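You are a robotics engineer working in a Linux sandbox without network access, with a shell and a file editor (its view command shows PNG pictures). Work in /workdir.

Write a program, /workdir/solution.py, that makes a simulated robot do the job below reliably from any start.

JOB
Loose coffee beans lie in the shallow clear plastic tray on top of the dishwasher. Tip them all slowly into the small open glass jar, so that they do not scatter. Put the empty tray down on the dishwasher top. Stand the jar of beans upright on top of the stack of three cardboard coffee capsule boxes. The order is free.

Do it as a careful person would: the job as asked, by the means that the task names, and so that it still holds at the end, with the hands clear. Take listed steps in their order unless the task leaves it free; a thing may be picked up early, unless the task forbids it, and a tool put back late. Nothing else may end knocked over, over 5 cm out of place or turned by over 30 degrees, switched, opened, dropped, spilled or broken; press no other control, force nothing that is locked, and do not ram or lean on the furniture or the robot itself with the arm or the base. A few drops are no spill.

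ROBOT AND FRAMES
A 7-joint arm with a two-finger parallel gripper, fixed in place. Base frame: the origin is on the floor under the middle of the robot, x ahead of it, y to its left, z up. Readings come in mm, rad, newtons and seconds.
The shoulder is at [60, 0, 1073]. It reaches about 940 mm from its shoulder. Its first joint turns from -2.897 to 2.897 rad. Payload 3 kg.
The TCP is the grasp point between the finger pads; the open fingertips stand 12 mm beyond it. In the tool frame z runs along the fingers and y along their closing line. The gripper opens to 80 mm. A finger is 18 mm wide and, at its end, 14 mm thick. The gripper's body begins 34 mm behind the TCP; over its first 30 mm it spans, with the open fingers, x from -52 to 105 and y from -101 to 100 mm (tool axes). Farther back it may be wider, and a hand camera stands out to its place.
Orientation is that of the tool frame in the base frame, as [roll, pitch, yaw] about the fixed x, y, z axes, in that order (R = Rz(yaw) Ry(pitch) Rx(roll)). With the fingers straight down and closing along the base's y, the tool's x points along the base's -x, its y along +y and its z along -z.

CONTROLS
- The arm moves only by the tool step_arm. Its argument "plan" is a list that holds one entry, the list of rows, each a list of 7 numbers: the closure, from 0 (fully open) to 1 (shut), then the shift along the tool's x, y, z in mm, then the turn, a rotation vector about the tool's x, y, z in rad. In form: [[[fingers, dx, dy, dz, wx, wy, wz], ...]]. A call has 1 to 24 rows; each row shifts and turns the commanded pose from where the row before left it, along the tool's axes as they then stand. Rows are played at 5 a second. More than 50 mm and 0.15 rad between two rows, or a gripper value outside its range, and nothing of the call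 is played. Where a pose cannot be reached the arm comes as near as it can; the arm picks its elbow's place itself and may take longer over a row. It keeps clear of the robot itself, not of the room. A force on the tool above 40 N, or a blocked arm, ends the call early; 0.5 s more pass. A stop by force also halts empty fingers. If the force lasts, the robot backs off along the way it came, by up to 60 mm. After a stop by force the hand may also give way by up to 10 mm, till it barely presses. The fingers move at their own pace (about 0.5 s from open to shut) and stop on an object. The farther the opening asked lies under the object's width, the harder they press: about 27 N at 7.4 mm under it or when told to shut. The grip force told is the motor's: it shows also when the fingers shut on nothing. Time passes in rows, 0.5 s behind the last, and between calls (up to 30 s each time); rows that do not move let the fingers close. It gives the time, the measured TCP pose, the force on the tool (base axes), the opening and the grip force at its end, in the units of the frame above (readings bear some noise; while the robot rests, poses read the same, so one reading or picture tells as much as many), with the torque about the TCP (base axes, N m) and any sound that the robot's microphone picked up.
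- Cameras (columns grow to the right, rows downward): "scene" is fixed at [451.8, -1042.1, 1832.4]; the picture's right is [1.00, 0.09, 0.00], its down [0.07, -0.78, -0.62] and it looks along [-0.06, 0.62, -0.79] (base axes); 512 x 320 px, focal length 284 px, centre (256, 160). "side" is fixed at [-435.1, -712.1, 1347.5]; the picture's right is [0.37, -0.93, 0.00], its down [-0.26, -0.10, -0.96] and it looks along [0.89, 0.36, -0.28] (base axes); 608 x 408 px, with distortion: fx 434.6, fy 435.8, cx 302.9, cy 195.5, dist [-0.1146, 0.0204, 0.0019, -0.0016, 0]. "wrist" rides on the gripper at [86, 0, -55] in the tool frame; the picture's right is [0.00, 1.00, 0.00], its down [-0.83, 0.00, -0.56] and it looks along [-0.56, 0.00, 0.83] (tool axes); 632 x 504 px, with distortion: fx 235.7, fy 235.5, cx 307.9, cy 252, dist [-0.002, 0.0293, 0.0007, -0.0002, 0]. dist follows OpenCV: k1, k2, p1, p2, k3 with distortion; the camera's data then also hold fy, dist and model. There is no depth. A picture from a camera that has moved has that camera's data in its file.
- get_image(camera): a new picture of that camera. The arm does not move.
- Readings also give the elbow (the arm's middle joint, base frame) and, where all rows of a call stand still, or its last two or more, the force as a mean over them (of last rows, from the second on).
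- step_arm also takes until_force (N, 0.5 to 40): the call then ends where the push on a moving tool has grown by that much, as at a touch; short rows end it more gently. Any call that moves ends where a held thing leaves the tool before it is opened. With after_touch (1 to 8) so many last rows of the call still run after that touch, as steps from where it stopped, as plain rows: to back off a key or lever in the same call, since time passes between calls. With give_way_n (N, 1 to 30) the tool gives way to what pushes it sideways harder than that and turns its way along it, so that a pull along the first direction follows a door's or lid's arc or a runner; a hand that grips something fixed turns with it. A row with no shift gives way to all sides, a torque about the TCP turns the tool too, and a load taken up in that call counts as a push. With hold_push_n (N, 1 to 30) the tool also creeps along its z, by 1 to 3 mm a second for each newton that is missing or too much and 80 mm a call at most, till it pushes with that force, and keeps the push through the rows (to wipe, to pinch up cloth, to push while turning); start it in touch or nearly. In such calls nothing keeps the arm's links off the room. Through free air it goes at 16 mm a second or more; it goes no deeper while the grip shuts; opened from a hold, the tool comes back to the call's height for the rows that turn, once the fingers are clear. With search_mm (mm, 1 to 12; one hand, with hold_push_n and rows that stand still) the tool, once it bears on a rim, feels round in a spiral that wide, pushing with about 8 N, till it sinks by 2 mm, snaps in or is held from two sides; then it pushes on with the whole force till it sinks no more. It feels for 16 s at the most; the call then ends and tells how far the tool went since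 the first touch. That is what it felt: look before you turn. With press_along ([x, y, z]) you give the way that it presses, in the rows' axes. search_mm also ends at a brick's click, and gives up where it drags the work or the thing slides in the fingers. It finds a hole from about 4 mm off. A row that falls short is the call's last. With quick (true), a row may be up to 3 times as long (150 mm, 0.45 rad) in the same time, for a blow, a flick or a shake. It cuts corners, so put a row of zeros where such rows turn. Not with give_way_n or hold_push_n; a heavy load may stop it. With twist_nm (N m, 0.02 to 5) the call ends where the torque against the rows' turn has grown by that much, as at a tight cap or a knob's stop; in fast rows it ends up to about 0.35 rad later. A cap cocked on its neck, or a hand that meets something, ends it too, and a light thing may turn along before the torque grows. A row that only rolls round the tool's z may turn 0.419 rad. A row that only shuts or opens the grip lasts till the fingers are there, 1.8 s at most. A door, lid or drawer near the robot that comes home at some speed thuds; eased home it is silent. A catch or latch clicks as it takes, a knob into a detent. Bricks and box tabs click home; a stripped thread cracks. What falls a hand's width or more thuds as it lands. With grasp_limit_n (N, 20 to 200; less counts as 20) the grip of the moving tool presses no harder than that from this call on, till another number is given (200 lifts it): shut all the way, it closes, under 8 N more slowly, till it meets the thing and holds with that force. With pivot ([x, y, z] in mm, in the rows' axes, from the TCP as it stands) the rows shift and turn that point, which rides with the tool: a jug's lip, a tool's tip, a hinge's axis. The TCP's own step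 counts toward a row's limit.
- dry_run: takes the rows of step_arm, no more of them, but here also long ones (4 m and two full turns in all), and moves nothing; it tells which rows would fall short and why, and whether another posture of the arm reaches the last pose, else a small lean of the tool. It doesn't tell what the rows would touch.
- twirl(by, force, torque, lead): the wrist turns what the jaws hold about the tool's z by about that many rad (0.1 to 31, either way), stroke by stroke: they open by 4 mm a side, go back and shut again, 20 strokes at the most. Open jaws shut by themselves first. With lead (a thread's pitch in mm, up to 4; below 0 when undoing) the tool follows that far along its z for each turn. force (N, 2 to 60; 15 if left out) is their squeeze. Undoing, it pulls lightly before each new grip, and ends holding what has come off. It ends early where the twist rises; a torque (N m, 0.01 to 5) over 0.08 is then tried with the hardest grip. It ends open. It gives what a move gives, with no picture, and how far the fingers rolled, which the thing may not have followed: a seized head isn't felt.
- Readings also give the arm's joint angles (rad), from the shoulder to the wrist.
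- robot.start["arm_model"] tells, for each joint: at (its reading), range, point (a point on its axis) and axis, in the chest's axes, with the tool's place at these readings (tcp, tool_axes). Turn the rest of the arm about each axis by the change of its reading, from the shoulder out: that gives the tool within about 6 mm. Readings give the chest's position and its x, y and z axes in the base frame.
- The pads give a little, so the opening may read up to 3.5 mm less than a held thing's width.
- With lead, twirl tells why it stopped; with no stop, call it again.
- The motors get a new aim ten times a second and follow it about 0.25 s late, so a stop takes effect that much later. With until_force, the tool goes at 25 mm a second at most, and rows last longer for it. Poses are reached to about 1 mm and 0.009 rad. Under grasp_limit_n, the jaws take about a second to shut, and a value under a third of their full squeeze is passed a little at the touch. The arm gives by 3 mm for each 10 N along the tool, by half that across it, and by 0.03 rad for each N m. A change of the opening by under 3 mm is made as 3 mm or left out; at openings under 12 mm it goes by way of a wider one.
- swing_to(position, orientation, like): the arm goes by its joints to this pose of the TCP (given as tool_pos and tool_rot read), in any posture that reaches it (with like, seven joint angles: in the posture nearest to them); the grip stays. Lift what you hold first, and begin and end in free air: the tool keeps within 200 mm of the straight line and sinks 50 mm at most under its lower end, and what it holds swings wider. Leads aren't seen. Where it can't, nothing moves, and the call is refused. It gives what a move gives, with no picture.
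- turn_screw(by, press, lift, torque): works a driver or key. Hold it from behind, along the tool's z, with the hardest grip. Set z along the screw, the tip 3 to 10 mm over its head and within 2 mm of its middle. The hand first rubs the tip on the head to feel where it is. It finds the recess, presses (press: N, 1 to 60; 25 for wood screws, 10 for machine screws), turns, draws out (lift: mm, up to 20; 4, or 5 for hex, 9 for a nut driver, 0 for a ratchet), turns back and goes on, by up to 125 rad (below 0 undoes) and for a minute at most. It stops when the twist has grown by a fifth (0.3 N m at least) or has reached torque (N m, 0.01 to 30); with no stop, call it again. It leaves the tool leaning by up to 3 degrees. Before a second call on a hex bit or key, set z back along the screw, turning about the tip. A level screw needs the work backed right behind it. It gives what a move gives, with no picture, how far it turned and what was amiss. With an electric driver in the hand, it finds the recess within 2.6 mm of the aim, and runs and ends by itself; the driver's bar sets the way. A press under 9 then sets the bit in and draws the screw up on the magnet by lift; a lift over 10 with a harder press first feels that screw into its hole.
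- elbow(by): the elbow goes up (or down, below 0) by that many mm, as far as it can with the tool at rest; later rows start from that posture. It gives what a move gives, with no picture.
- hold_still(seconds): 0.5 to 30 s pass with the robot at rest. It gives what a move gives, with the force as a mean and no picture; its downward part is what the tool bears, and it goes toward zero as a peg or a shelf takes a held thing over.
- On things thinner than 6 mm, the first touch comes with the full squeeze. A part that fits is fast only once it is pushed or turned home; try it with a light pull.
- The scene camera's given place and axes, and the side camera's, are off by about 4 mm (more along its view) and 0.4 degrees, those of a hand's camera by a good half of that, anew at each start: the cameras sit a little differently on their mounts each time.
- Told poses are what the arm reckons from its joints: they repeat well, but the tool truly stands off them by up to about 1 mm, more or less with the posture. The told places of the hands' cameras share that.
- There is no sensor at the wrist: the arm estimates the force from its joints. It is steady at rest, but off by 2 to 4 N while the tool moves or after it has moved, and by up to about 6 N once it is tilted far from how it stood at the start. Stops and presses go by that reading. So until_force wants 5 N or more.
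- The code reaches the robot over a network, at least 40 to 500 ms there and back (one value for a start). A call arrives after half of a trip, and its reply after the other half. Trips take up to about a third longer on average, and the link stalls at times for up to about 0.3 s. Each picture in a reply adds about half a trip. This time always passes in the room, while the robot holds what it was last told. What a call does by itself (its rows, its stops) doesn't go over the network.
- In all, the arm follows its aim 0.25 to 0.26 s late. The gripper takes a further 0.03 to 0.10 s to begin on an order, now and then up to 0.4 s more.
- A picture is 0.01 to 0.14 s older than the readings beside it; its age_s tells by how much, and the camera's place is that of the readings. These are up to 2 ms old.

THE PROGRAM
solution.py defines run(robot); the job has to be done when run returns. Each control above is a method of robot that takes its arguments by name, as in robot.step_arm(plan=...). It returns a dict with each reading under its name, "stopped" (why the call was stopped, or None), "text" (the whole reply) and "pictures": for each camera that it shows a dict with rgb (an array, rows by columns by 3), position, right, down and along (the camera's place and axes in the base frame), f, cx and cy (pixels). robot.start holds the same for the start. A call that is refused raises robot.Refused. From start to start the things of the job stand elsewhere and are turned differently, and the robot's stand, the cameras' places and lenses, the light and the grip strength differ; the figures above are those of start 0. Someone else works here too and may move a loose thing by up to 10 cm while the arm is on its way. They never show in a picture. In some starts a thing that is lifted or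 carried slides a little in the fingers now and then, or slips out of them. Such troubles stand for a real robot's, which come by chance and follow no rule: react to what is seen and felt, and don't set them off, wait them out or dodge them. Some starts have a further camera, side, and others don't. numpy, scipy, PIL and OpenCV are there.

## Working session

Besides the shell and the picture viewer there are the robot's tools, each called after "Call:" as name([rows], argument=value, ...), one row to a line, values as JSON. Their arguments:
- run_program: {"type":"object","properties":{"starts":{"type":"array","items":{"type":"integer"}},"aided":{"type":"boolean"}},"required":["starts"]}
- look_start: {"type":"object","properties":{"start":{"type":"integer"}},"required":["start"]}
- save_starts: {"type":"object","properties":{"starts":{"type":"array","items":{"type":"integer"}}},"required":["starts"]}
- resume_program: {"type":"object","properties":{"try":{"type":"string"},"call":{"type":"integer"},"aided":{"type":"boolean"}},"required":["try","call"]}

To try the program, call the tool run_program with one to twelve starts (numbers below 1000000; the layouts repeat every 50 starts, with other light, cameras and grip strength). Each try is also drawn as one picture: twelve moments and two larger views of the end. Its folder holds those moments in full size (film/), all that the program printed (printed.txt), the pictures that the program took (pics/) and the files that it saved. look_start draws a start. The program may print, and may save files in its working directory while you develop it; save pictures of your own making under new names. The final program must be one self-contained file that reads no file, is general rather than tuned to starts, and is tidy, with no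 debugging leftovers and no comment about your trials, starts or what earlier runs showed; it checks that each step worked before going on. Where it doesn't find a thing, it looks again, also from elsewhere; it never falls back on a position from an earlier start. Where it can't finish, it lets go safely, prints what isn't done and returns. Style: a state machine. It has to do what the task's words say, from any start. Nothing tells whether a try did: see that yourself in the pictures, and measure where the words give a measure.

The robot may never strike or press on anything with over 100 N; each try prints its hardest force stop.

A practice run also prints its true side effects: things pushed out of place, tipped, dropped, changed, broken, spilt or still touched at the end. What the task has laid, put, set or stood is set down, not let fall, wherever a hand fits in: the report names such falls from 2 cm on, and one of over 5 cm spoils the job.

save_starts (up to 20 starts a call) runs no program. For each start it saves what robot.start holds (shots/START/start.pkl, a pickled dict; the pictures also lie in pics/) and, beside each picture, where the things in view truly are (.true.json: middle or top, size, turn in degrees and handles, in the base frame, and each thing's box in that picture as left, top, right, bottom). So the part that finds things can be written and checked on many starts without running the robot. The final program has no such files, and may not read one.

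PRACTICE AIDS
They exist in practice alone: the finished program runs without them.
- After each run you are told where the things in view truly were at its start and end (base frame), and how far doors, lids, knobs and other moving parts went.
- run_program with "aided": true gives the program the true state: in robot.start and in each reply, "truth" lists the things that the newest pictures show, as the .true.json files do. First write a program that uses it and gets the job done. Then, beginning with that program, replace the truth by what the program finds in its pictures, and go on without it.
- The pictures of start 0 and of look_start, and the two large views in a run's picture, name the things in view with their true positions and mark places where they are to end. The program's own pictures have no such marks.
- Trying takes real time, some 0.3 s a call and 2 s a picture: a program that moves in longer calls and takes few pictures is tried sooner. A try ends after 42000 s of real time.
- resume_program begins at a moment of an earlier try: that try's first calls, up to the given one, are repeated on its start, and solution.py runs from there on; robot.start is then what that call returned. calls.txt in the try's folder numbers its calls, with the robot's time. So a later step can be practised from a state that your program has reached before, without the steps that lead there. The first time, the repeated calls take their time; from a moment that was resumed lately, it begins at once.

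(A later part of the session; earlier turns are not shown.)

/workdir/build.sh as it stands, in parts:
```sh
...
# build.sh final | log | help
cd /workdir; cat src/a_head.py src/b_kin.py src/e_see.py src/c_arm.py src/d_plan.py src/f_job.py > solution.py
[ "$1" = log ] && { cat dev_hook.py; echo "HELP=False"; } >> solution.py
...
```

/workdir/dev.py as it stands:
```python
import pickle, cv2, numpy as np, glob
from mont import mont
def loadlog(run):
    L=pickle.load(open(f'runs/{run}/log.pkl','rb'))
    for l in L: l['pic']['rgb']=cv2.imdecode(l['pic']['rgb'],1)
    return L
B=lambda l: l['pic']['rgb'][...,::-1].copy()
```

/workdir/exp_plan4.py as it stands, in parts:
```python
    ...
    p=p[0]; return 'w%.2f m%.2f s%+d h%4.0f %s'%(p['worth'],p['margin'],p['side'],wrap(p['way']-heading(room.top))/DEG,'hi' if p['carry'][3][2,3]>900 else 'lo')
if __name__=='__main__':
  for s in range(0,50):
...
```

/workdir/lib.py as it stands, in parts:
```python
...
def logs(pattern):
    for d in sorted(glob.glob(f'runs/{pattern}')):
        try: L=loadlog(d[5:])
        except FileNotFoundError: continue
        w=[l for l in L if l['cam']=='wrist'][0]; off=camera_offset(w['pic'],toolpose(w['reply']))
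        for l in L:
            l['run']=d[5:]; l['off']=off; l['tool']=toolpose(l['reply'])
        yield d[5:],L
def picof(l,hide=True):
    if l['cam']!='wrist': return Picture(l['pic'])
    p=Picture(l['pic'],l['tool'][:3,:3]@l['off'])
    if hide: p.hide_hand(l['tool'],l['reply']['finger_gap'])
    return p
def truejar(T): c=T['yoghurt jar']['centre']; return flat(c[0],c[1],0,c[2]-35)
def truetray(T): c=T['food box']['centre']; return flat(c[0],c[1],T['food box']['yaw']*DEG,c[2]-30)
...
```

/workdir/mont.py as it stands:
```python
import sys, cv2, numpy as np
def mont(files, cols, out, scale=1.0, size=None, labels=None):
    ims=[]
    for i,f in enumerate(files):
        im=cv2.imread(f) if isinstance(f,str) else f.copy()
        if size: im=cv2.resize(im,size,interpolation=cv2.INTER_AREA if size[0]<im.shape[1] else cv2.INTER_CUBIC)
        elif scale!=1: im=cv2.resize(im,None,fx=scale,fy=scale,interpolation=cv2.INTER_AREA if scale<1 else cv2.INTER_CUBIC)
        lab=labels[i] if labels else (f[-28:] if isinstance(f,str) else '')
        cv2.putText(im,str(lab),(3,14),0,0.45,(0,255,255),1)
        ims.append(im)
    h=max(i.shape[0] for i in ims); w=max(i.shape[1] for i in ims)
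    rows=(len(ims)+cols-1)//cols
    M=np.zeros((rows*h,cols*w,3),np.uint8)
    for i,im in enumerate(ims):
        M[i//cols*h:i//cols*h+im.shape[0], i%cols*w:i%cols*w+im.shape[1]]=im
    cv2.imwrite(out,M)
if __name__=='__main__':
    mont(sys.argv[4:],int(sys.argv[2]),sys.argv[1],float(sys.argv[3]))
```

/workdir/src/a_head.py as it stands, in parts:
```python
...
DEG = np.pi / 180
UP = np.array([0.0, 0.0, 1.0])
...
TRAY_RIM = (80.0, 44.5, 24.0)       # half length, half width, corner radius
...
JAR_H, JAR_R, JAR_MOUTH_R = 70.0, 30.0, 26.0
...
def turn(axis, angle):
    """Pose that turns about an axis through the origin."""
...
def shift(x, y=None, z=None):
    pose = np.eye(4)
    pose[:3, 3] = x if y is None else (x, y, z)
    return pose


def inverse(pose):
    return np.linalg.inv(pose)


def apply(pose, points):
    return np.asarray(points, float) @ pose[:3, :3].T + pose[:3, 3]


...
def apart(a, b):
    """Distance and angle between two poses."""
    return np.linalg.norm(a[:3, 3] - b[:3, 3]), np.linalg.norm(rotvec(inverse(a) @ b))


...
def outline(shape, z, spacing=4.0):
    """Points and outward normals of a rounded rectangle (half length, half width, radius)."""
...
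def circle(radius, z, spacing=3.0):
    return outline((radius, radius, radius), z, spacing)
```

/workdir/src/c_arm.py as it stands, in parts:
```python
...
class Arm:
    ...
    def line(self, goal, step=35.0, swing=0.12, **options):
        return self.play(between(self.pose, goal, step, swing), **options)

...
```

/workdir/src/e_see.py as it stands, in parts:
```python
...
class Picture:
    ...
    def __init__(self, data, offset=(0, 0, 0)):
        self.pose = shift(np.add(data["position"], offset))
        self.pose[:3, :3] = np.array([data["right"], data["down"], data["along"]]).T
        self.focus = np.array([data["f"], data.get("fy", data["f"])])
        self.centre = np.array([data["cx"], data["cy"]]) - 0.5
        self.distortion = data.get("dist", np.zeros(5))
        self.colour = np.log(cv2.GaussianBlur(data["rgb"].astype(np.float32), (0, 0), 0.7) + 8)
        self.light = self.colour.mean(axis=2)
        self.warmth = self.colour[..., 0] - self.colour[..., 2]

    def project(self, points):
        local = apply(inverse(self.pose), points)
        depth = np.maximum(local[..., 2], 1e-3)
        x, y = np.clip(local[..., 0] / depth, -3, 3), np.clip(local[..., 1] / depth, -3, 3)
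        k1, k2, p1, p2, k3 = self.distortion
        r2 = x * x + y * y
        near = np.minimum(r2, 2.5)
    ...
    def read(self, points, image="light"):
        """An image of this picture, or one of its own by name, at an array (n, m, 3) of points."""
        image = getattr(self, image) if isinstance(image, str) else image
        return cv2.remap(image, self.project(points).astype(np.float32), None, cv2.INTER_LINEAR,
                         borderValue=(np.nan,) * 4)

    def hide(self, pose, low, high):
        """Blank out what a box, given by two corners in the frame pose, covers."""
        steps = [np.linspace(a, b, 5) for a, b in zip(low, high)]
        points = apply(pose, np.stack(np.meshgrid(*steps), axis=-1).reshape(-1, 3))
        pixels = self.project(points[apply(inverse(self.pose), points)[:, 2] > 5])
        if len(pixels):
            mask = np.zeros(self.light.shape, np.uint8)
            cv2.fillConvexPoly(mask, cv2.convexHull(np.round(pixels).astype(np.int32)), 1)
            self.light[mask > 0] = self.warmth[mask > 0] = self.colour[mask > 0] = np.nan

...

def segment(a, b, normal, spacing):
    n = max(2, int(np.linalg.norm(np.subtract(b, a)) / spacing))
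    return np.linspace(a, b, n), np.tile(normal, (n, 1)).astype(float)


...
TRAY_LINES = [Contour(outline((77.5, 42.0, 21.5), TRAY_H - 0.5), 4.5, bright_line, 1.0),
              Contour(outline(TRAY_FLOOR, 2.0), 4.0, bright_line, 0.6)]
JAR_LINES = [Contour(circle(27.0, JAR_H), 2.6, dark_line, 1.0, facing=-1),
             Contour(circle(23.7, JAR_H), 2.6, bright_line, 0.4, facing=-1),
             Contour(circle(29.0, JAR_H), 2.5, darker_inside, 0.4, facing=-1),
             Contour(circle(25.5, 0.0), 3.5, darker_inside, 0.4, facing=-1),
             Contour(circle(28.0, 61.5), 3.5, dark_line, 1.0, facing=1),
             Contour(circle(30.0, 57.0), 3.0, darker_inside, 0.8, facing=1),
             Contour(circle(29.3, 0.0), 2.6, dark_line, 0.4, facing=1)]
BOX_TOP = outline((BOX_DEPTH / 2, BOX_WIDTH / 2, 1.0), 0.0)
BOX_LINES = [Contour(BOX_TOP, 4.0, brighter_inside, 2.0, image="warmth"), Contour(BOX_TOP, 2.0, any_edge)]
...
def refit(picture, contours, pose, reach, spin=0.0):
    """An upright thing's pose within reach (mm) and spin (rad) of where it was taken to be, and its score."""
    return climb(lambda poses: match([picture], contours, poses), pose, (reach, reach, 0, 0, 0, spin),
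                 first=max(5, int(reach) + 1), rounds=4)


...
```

View /workdir/v/a.png

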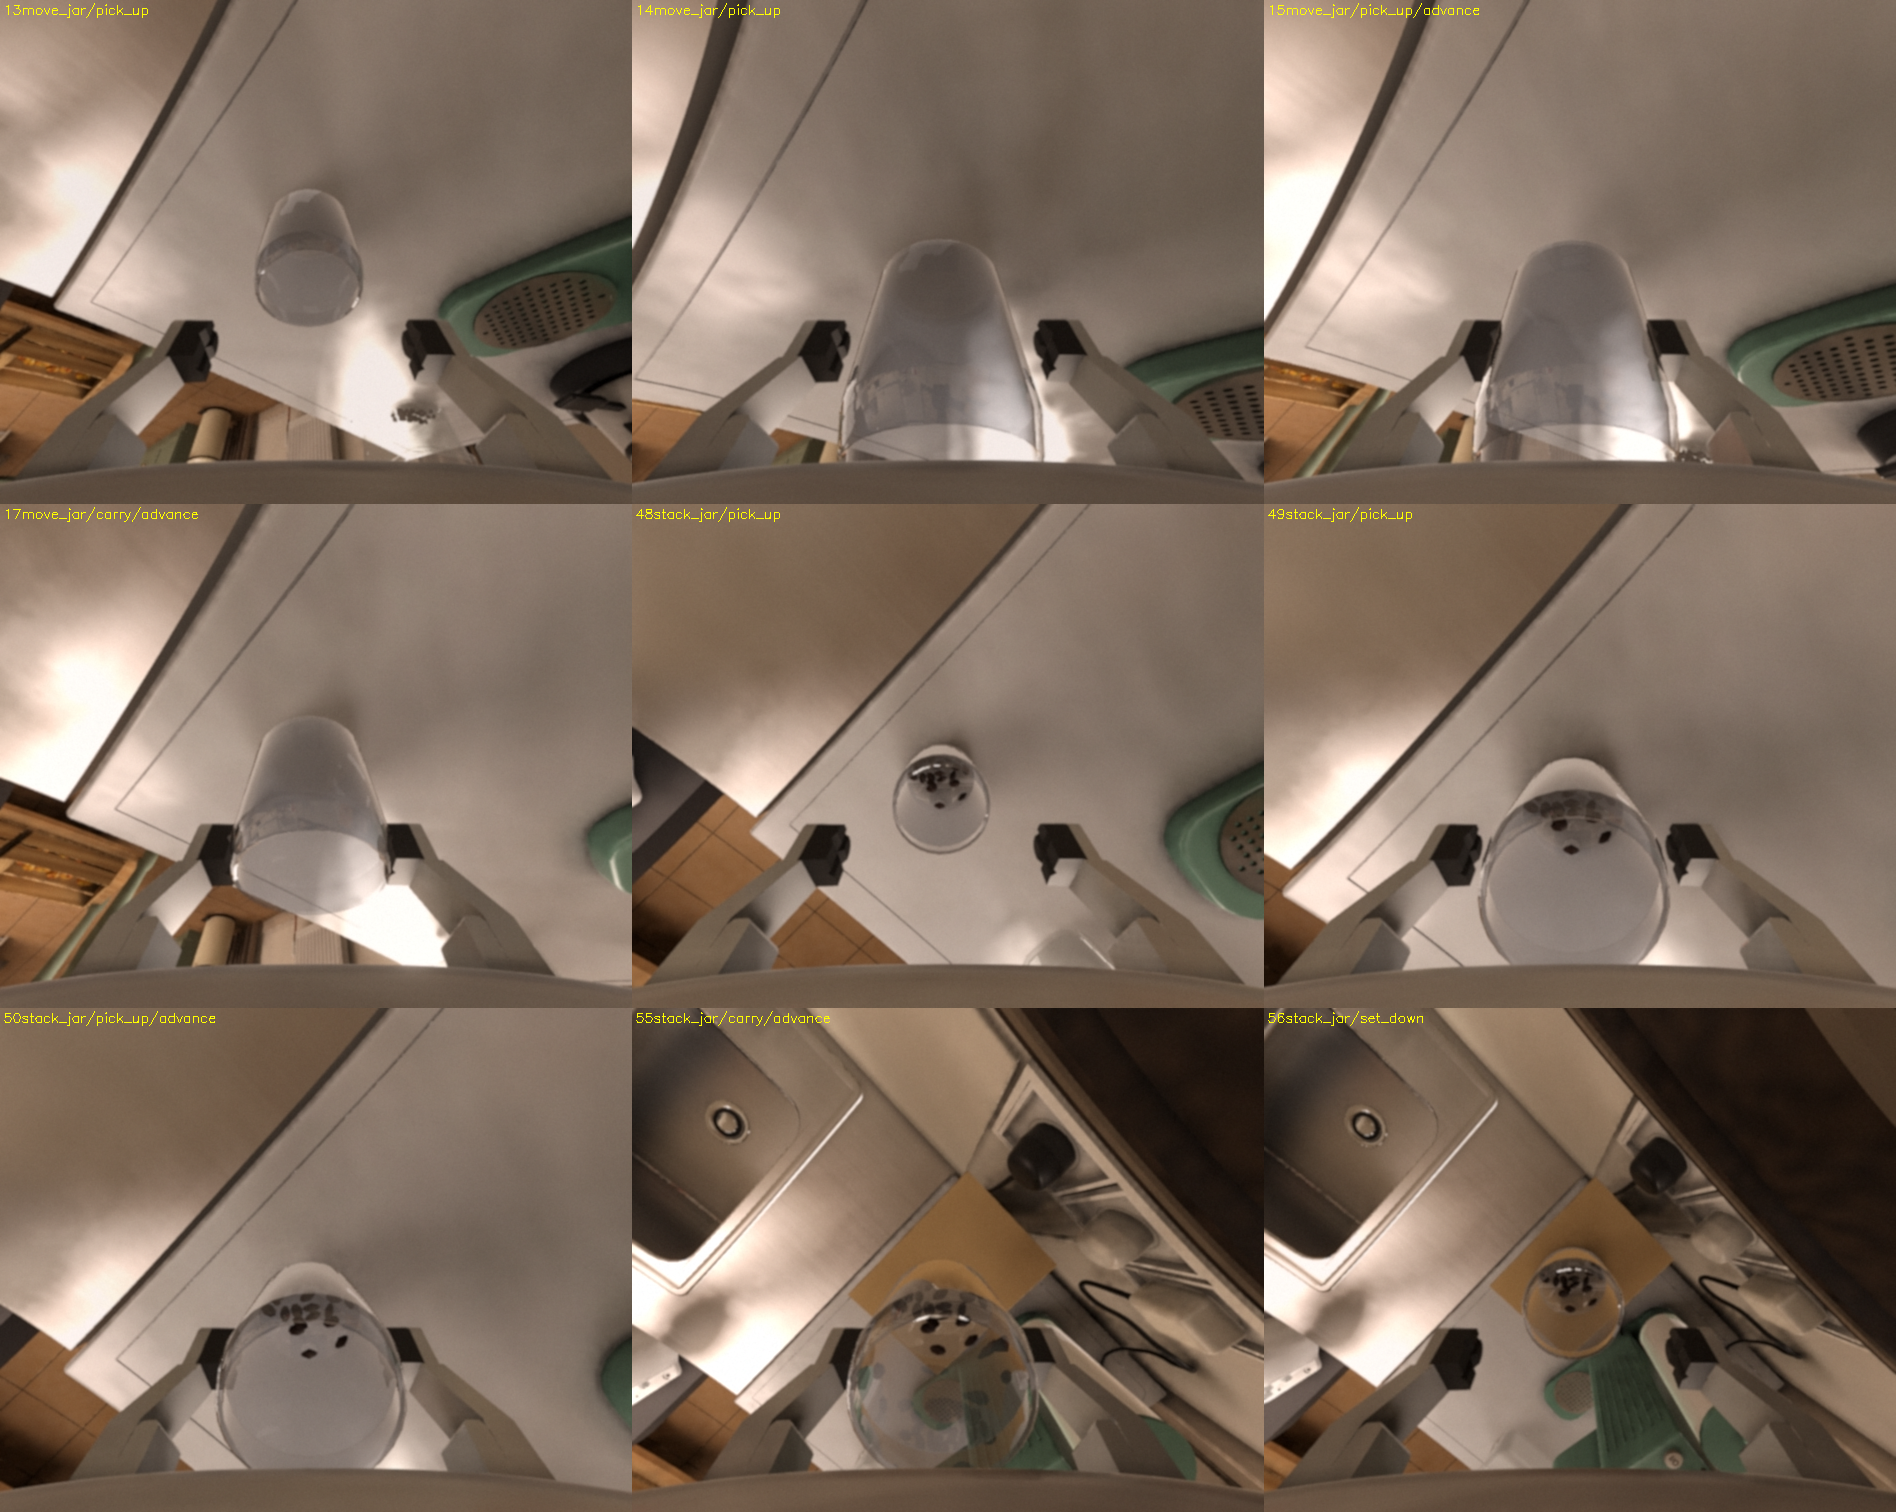

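View /workdir/v/b.png

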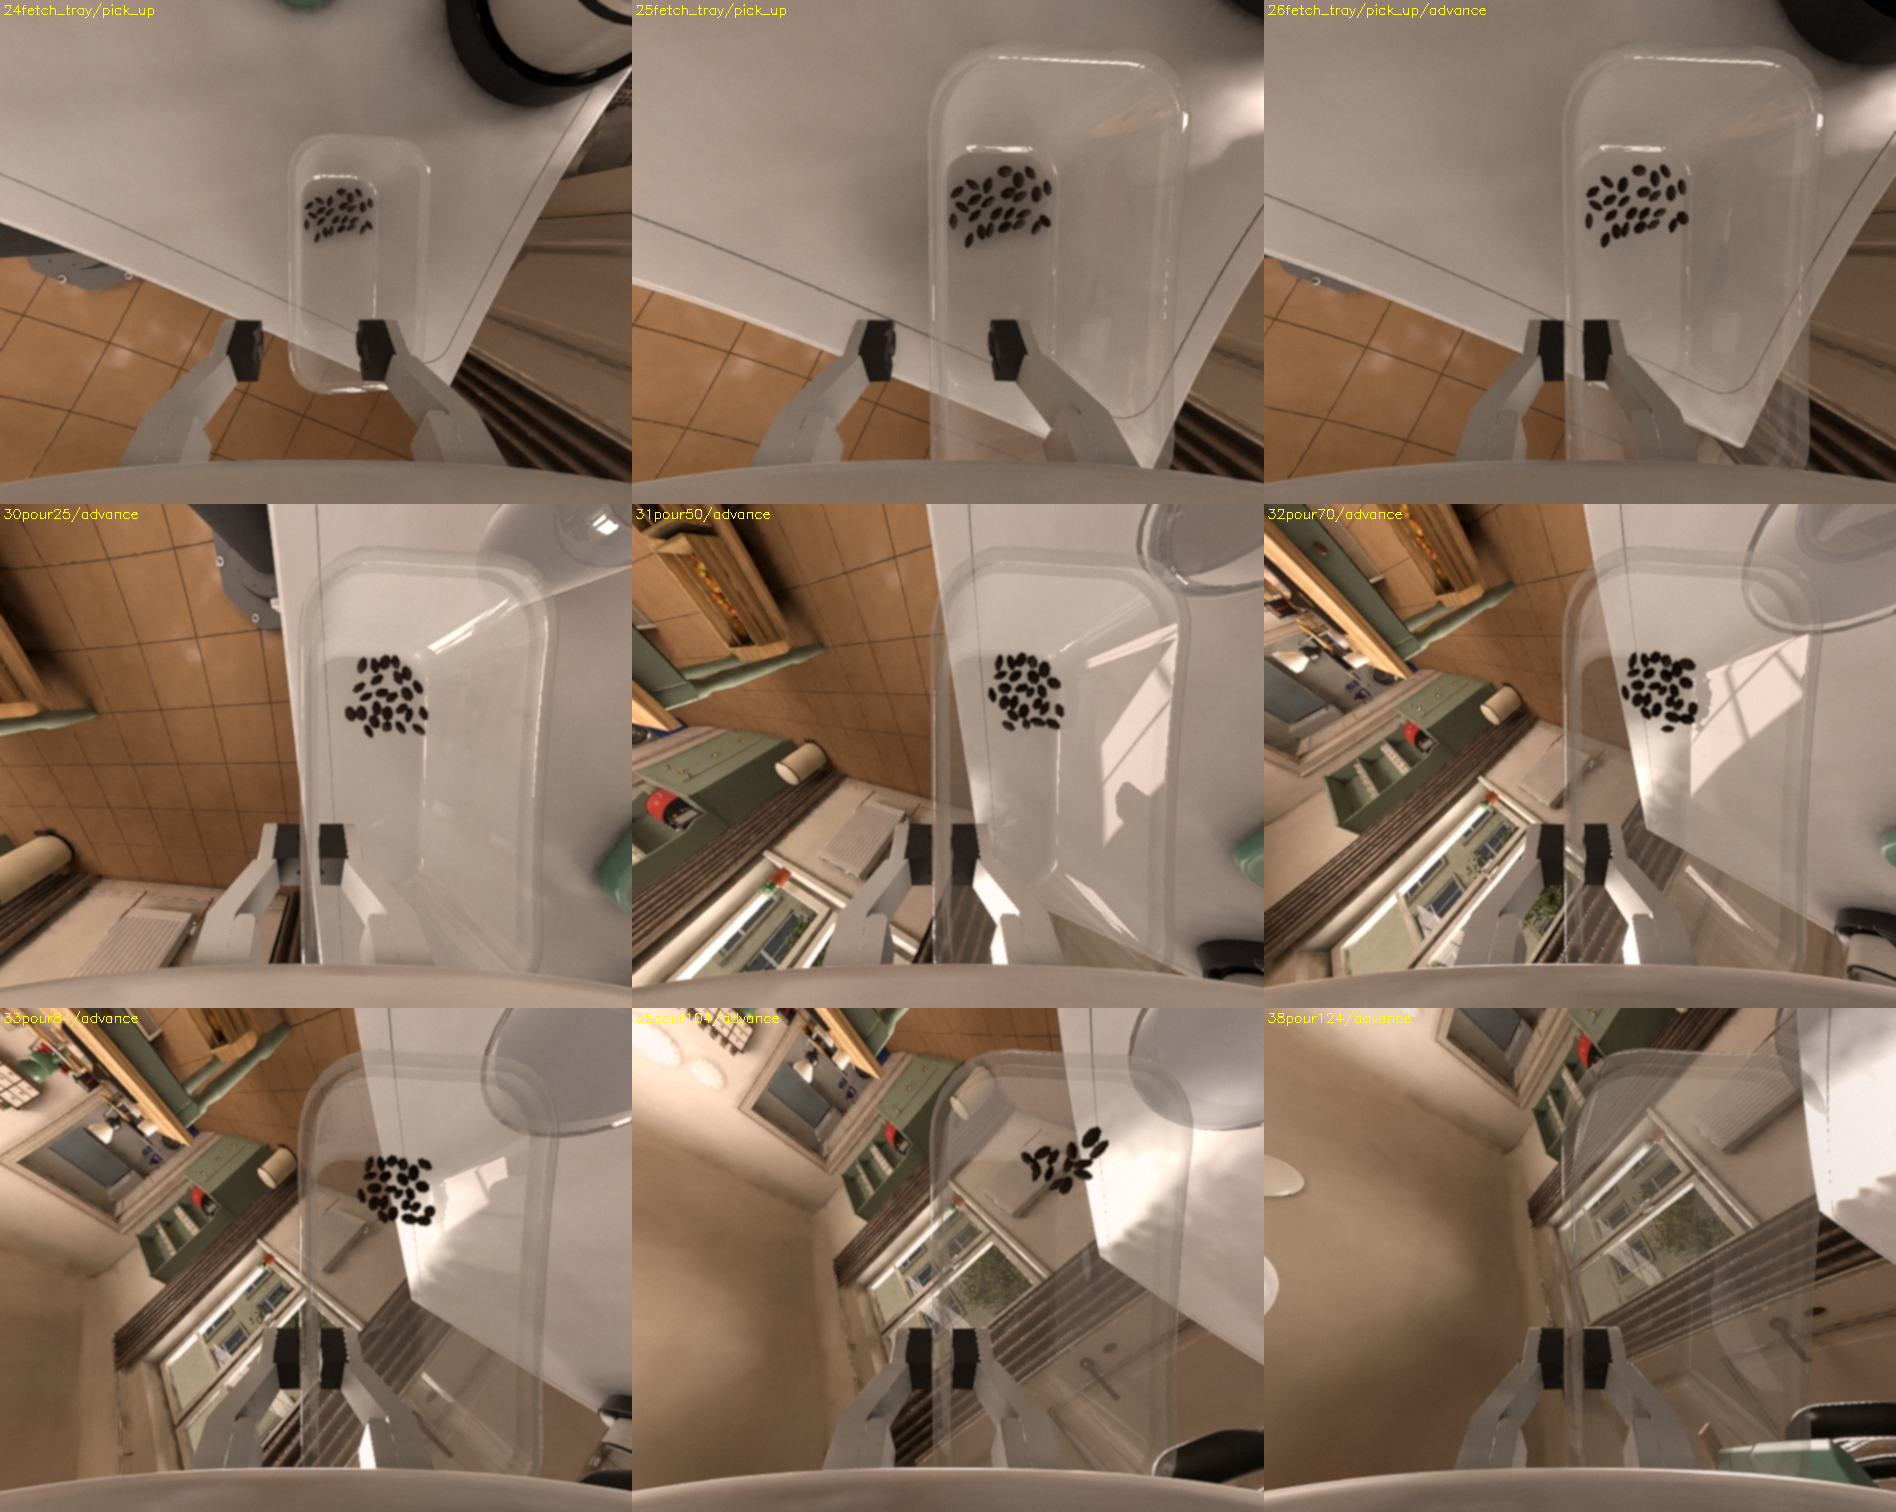

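```bash
cd /workdir && cat > t_grain.py <<'E'
from lib import *
def grain(p,rgb,s1=0.7,s2=0.9,noise=0.004):
    light=np.log(cv2.GaussianBlur(rgb.astype(np.float32),(0,0),s1)+8).mean(axis=2)
    gy,gx=np.gradient(light)
    J=cv2.GaussianBlur(np.dstack([gx*gx-gy*gy,2*gx*gy,gx*gx+gy*gy]),(0,0),s2)
    g=J[...,:2]/(J[...,2:]+noise**2)
    g[~np.isfinite(p.light)]=np.nan
    return np.ascontiguousarray(g)
def rate(p,g,P,Tn):
    a=p.project(P); d=p.project(P+0.5*Tn)-a
    v=cv2.remap(g,a.astype(np.float32),None,cv2.INTER_LINEAR,borderValue=(np.nan,)*4)
    x,y=d[...,0],d[...,1]
    return -(v[...,0]*(x*x-y*y)+v[...,1]*2*x*y)/(x*x+y*y+1e-12)
if __name__=='__main__':
    rs=np.arange(18,34,0.25); zs=np.arange(-4,76,0.5); ang=np.arange(0,360,4)*DEG
    acc={}
    for run,L in logs('01[12]*'):
        for l in L:
            if l['cam']!='wrist' or not(l['name'].endswith('jar/pick_up') or l['name'].endswith('jar/set_down')): continue
            J=truejar(l['truth']); p=picof(l); g=grain(p,l['pic']['rgb'])
            eye=p.pose[:3,3]-J[:3,3]
            if np.linalg.norm(eye)>260: continue
            R,A=np.meshgrid(rs,ang,indexing='ij'); N=np.stack([np.cos(A),np.sin(A),0*A],-1); Tn=np.cross(UP,N)
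            rel=np.cos(A[0]-np.arctan2(eye[1],eye[0]))
            M=np.array([rate(p,g,J[:3,3]+N*R[...,None]+[0,0,z],Tn) for z in zs])
            for nm,m in (('near',rel>0.5),('side',abs(rel)<=0.5),('far',rel<-0.5)):
                acc.setdefault(nm,[]).append(np.nanmean(M[...,m],axis=2))
    ims=[]
    for nm,a in acc.items():
        m=np.nanmean(a,axis=0); im=cv2.applyColorMap(np.uint8(np.clip(m[::-1]/0.9,0,1)*255),cv2.COLORMAP_TURBO)
        im=cv2.resize(im,None,fx=6,fy=6,interpolation=cv2.INTER_NEAREST)
        for r in range(18,34,2): cv2.putText(im,str(r),(int((r-18)*24)-4,im.shape[0]-3),0,.4,(255,255,255)); cv2.line(im,(int((r-18)*24)+3,0),(int((r-18)*24)+3,im.shape[0]),(90,90,90))
        for z in range(0,76,5): y=int((75.5-z)*12)+3; cv2.putText(im,str(z),(0,y),0,.4,(255,255,255)); cv2.line(im,(0,y),(im.shape[1],y),(90,90,90))
        ims.append(im); print(nm,len(a),np.nanmax(m))
    mont(ims,3,'v/a.png',labels=list(acc))
E
python3 t_grain.py 2>&1 | grep -v Warn | tail -5
```

```text
  acc.setdefault(nm,[]).append(np.nanmean(M[...,m],axis=2))
near 67 0.8728429091987843
side 67 0.8136818903989175
far 67 0.8501173756328526
```

View /workdir/v/a.png

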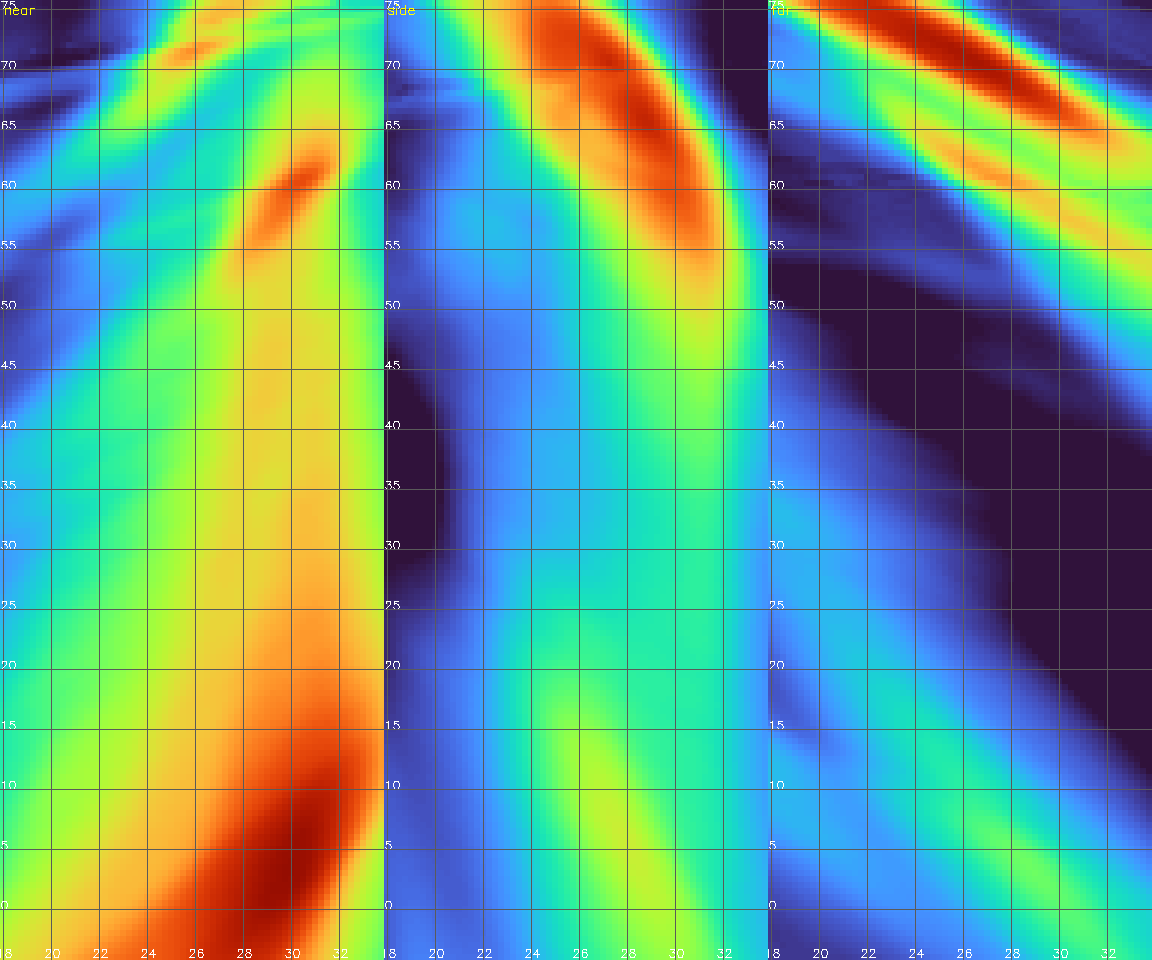

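```bash
cd /workdir && cat > t_grain.py <<'E'
from lib import *
import warnings; warnings.simplefilter('ignore')
def grain(p,rgb,s1=0.7,s2=0.6,noise=0.004,k=1.0,wide=3.0,hp=0):
    light=np.log(cv2.GaussianBlur(rgb.astype(np.float32),(0,0),s1)+8).mean(axis=2)
    if hp: light=light-cv2.GaussianBlur(light,(0,0),hp)
    gy,gx=np.gradient(light)
    J=cv2.GaussianBlur(np.dstack([gx*gx-gy*gy,2*gx*gy,gx*gx+gy*gy]),(0,0),s2)
    g=J[...,:2]/(J[...,2:]+k*cv2.GaussianBlur(J[...,2],(0,0),wide)[...,None]+noise**2)
    g[~np.isfinite(p.light)]=np.nan
    return np.ascontiguousarray(g)
def rate(p,g,P,Tn):
    a=p.project(P); d=p.project(P+0.5*Tn)-a
    v=cv2.remap(g,a.astype(np.float32),None,cv2.INTER_LINEAR,borderValue=(np.nan,)*4)
    x,y=d[...,0],d[...,1]
    return -(v[...,0]*(x*x-y*y)+v[...,1]*2*x*y)/(x*x+y*y+1e-12)
def show(acc,rs,zs,out,top=0.6):
    ims=[]
    for nm,a in acc.items():
        m=np.nan_to_num(np.nanmean(a,axis=0)); im=cv2.applyColorMap(np.uint8(np.clip(m[::-1]/top,0,1)*255),cv2.COLORMAP_TURBO)
        im=cv2.resize(im,None,fx=5,fy=5,interpolation=cv2.INTER_NEAREST)
        for r in range(int(rs[0]),int(rs[-1]),2): x=int((r-rs[0])/(rs[1]-rs[0])*5)+2; cv2.putText(im,str(r),(x-6,im.shape[0]-3),0,.4,(255,255,255)); cv2.line(im,(x,0),(x,im.shape[0]),(90,90,90))
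        for z in range(0,int(zs[-1]),5): y=int((zs[-1]-z)/(zs[1]-zs[0])*5)+2; cv2.putText(im,str(z),(0,y),0,.4,(255,255,255)); cv2.line(im,(0,y),(im.shape[1],y),(90,90,90))
        ims.append(im); print(nm,len(a),np.nanmax(m))
    mont(ims,len(ims),out,labels=list(acc))
if __name__=='__main__':
    rs=np.arange(20,34,0.25); zs=np.arange(-4,76,0.5); ang=np.arange(0,360,4)*DEG
    ds=np.arange(-18,5,0.4); zt=np.arange(-4,68,0.5)
    acc={}; act={}
    P0,N0=outline(TRAY_RIM,0,3.0)
    for run,L in logs('01[12]*'):
        for l in L:
            if l['cam']!='wrist': continue
            if l['name'].endswith('jar/pick_up') or l['name'].endswith('jar/set_down'):
                J=truejar(l['truth']); p=picof(l); g=grain(p,l['pic']['rgb'])
                eye=p.pose[:3,3]-J[:3,3]
                R,A=np.meshgrid(rs,ang,indexing='ij'); N=np.stack([np.cos(A),np.sin(A),0*A],-1); Tn=np.cross(UP,N)
                rel=np.cos(A[0]-np.arctan2(eye[1],eye[0]))
                M=np.array([rate(p,g,J[:3,3]+N*R[...,None]+[0,0,z],Tn) for z in zs])
                for nm,m in (('near',rel>0.5),('side',abs(rel)<=0.5),('far',rel<-0.5)):
                    acc.setdefault(nm,[]).append(np.nanmean(M[...,m],axis=2))
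            if l['name'].endswith('tray/pick_up') or l['name'].endswith('down/set_down'):
                T=truetray(l['truth']); p=picof(l); g=grain(p,l['pic']['rgb'])
                if apply(inverse(T),p.pose[:3,3])[0]<apply(inverse(T),l['tool'][:3,3])[0]: T=T@turn('z',np.pi)
                side=np.sign(apply(inverse(T),l['tool'][:3,3])[1])
                Tn=np.cross(UP,N0)@T[:3,:3].T
                M=np.array([rate(p,g,apply(T,P0+N0*ds[:,None,None]+[0,0,z]),Tn) for z in zt])
                for nm,m in (('front',N0[:,0]>0.99),('back',N0[:,0]<-0.99),('held',N0[:,1]*side>0.99),('other',N0[:,1]*side<-0.99),('corner',(N0[:,0]>0.3)&(abs(N0[:,1])>0.3))):
                    act.setdefault(nm,[]).append(np.nanmean(M[...,m],axis=2))
    show(acc,rs,zs,'v/a.png'); show(act,ds,zt,'v/b.png',0.5)
E
python3 t_grain.py 2>&1 | tail -8
```

```text
near 67 0.5072567411967768
side 67 0.42597934972093354
far 67 0.4901146181303417
front 40 0.5073787166169204
back 40 0.5128168707242449
held 40 0.4956496112242007
other 40 0.4537527033732798
corner 40 0.4583042955116633
```

View /workdir/v/a.png

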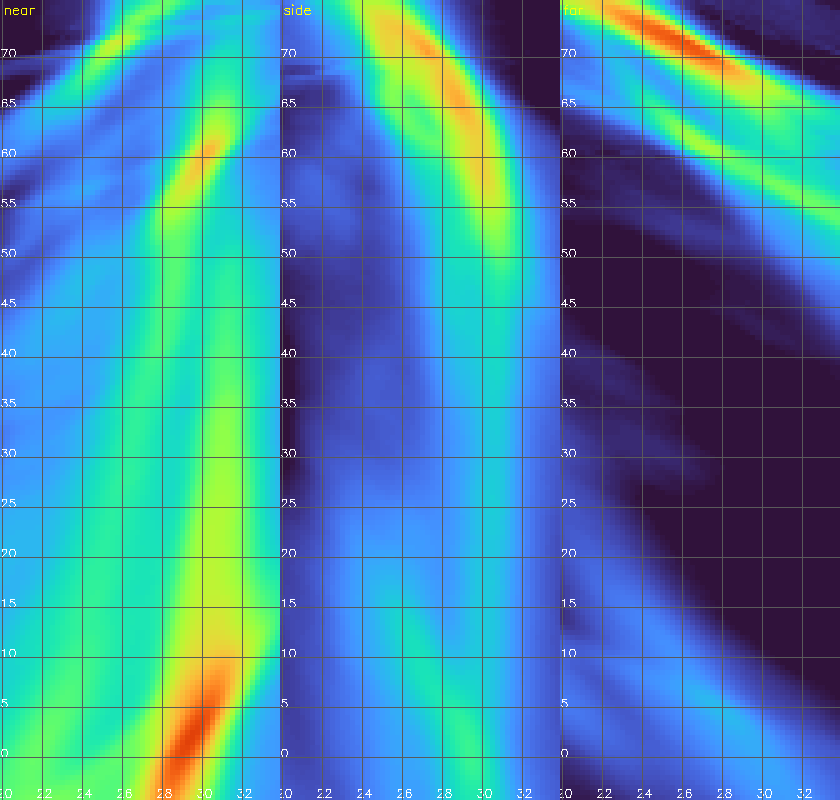

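View /workdir/v/b.png

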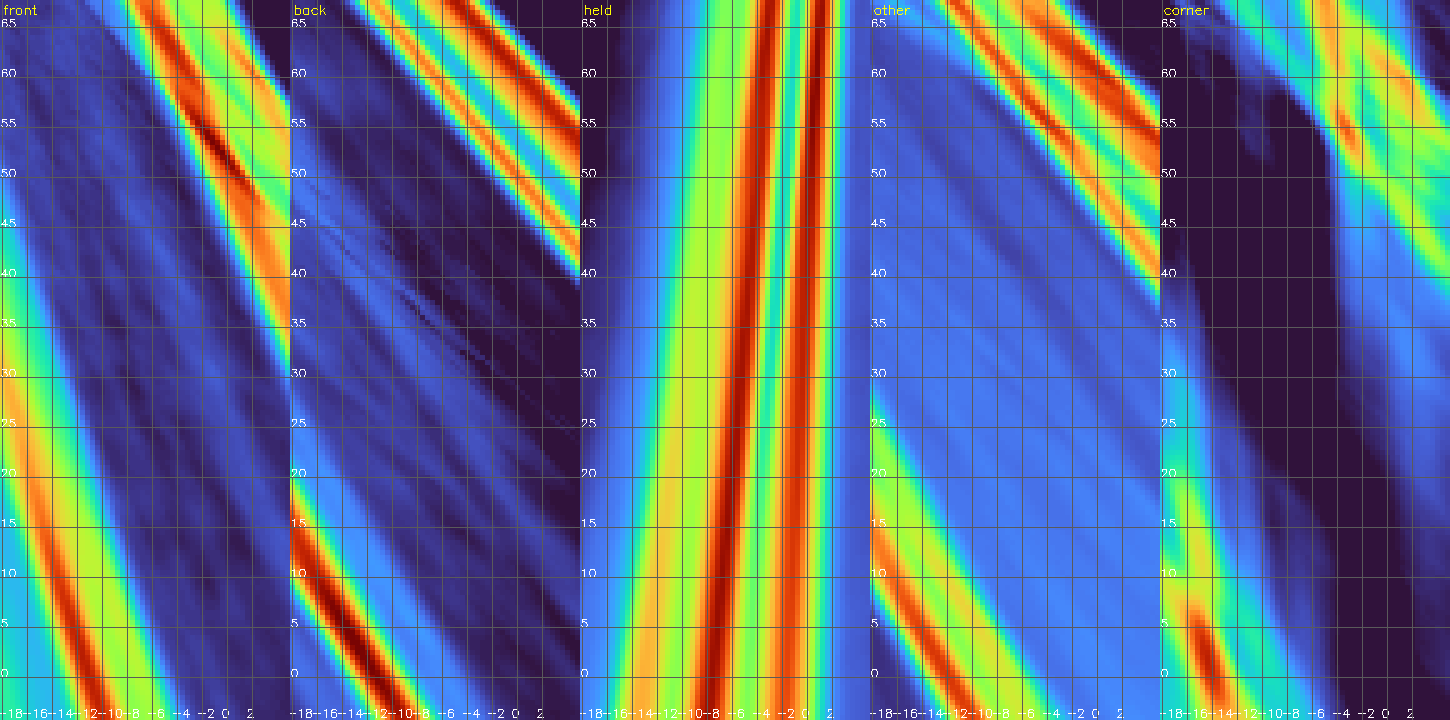

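```bash
cd /workdir && python3 - <<'E'
import re
s=open('src/e_see.py').read()
s=s.replace('''        self.warmth = self.colour[..., 0] - self.colour[..., 2]

''','''        self.warmth = self.colour[..., 0] - self.colour[..., 2]
        down, right = np.gradient(self.light)
        tensor = np.dstack([down * down - right * right, -2 * right * down, right * right + down * down])
        tensor = cv2.GaussianBlur(tensor, (0, 0), 0.6)
        level = tensor[..., 2] + cv2.GaussianBlur(tensor[..., 2], (0, 0), 3.0) + 0.004 ** 2
        self.grain = 2 * tensor[..., :2] / level[..., None]     # edges as cosine and sine of twice their slope

''',1)
s=s.replace("self.light[mask > 0] = self.warmth[mask > 0] = self.colour[mask > 0] = np.nan",
"""for image in (self.light, self.warmth, self.colour, self.grain):
                image[mask > 0] = np.nan""")
s=s.replace('''def segment(a, b''','''class Edge:
    """A level curve on a thing that shows from close by as a sharp edge or line, bright or dark."""

    def __init__(self, curve, weight=1.0, facing=0):
        self.points, self.normals = curve
        self.weight, self.facing = weight, facing
        self.share = weight / 2 if facing else weight

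    def course(self, eyes):
        """For each place of the camera in the thing's frame: the points, the way the edge runs, and what shows."""
        shows = self.facing * ((eyes[:, None] - self.points) * self.normals).sum(axis=-1) >= 0
        return self.points, np.cross(UP, self.normals), shows

    def ratings(self, picture, poses):
        turns, places = poses[:, :3, :3].transpose(0, 2, 1), poses[:, None, :3, 3]
        points, ways, shows = self.course(((picture.pose[:3, 3] - places) @ poses[:, :3, :3])[:, 0])
        points = points @ turns + places
        x, y = np.moveaxis(picture.project(points + ways @ turns) - picture.project(points), -1, 0)
        grain = picture.read(points, "grain")
        return shows * (grain[..., 0] * (x * x - y * y) + grain[..., 1] * 2 * x * y) / (x * x + y * y + 1e-9)


class Flanks(Edge):
    """The two sides of an upright cylinder, wherever the camera stands."""

    def __init__(self, radius, heights, weight):
        self.radius, self.heights = radius, np.asarray(heights, float)
        self.weight = self.share = weight

    def course(self, eyes):
        distance = np.hypot(eyes[:, :1], eyes[:, 1:2])
        angles = (np.arctan2(eyes[:, 1:2], eyes[:, :1])
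                  + np.arccos(np.minimum(self.radius / distance, 1)) * np.repeat([1, -1], len(self.heights)))
        points = np.stack([self.radius * np.cos(angles), self.radius * np.sin(angles),
                           0 * angles + np.tile(self.heights, 2)], axis=-1)
        return points, UP[None], distance > self.radius


def segment(a, b''',1)
s=s.replace('''BOX_TOP =''','''TRAY_EDGES = [Edge(outline((80.7, 45.2, 24.7), 60.3), 1.0), Edge(outline((76.2, 40.7, 20.2), 55.5), 1.0),
              Edge(outline((76.3, 40.8, 20.3), 60.5), 0.4), Edge(outline((68.0, 32.5, 18.0), 1.5), 0.7)]
JAR_EDGES = [Edge(circle(26.0, 70.6), 1.0), Edge(circle(30.0, 60.0), 0.8, facing=1),
             Edge(circle(27.0, 61.3), 0.4, facing=-1), Edge(circle(29.4, 2.0), 0.8, facing=1),
             Flanks(JAR_R, np.arange(6, 58, 3), 0.6)]
BOX_TOP =''',1)
open('src/e_see.py','w').write(s)
E
cat > t_close.py <<'E'
from lib import *
import warnings; warnings.simplefilter('ignore')
rng=np.random.default_rng(0); R={}
for run,L in logs('01[12]*'):
    for i,l in enumerate(L):
        if l['cam']!='wrist': continue
        n=l['name']
        if n.endswith('jar/pick_up') or n.endswith('jar/set_down'): T=truejar(l['truth']); E,C,spin,k=JAR_EDGES,JAR_LINES,0,'jar'
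        elif n.endswith('tray/pick_up') or n.endswith('down/set_down'): T=truetray(l['truth']); E,C,spin,k=TRAY_EDGES,TRAY_LINES,8*DEG,'tray'
        elif n.endswith('confirm/view'):
            a,b=truejar(l['truth']),truetray(l['truth']); eye=np.array(l['pic']['position'])
            if np.linalg.norm((a[:3,3]-eye)[:2])<15: T=a; E,C,spin,k=JAR_EDGES,JAR_LINES,0,'jar'
            elif np.linalg.norm((b[:3,3]-eye)[:2])<15: T=b; E,C,spin,k=TRAY_EDGES,TRAY_LINES,8*DEG,'tray'
            else: continue
        else: continue
        p=picof(l); h=l['tool'][2,3]-T[2,3]
        if np.linalg.norm((l['tool']-T)[:2,3])>60 and 'confirm' not in n: continue
        key=k+' '+('confirm' if 'confirm' in n else n.split('/')[0]+' '+n.split('/')[1]+(' low' if h<70 else ' hover'))
        G=T@shift(*rng.uniform(-5,5,2),0)@turn('z',rng.uniform(-.5,.5)*spin); a=rng.uniform(0,6.3); F=T@shift(45*np.cos(a),45*np.sin(a),0)
        row=[]
        for M in (C,E):
            s,sc=refit(p,M,G,10,spin); row+=[apart(s,T)[0],sc,refit(p,M,F,10,spin)[1]]
        R.setdefault(key,[]).append(row)
for k in sorted(R):
    a=np.array(R[k]); print('%-34s n%3d'%(k,len(a)),' | '.join('err %.1f/%4.1f sc %.2f-%.2f false %.2f'%(np.median(a[:,j]),a[:,j].max(),a[:,j+1].min(),np.median(a[:,j+1]),a[:,j+2].max()) for j in (0,3)))
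E
time python3 t_close.py
```

```text
jar confirm                        n 27 err 0.9/ 2.4 sc 0.75-0.96 false 0.28 | err 1.2/ 3.4 sc 0.49-0.56 false 0.33
jar move_jar pick_up hover         n 10 err 2.1/ 2.4 sc 0.68-0.78 false 0.26 | err 1.3/ 1.8 sc 0.85-0.87 false 0.18
jar move_jar pick_up low           n  5 err 6.7/17.2 sc 0.15-0.20 false 0.16 | err 1.7/ 3.1 sc 0.43-0.48 false 0.22
jar move_jar set_down hover        n  3 err 0.5/ 0.6 sc 0.67-0.68 false 0.17 | err 0.8/ 1.4 sc 0.80-0.81 false 0.16
jar stack_jar pick_up hover        n 24 err 1.0/ 2.2 sc 0.61-0.81 false 0.22 | err 0.9/ 2.3 sc 0.67-0.81 false 0.23
jar stack_jar pick_up low          n 12 err 1.4/ 9.2 sc 0.15-0.34 false 0.26 | err 0.7/ 2.2 sc 0.43-0.62 false 0.20
jar stack_jar set_down hover       n 10 err 2.0/12.8 sc 0.32-0.49 false 0.28 | err 0.7/ 1.6 sc 0.72-0.75 false 0.31
tray confirm                       n 27 err 1.3/ 3.1 sc 0.67-0.86 false 0.55 | err 1.1/ 2.1 sc 0.88-0.99 false 0.55
tray fetch_tray pick_up hover      n 20 err 1.1/ 2.4 sc 0.53-0.65 false 0.38 | err 0.9/ 1.3 sc 0.70-0.80 false 0.46
tray fetch_tray pick_up low        n 10 err 2.1/ 4.0 sc 0.40-0.48 false 0.41 | err 1.3/ 1.9 sc 0.50-0.65 false 0.43
tray put_tray_down set_down hover  n 10 err 1.1/ 4.0 sc 0.39-0.55 false 0.29 | err 0.7/ 1.4 sc 0.71-0.89 false 0.51
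real	1m40.244s
user	1m40.897s
sys	0m1.467s
```

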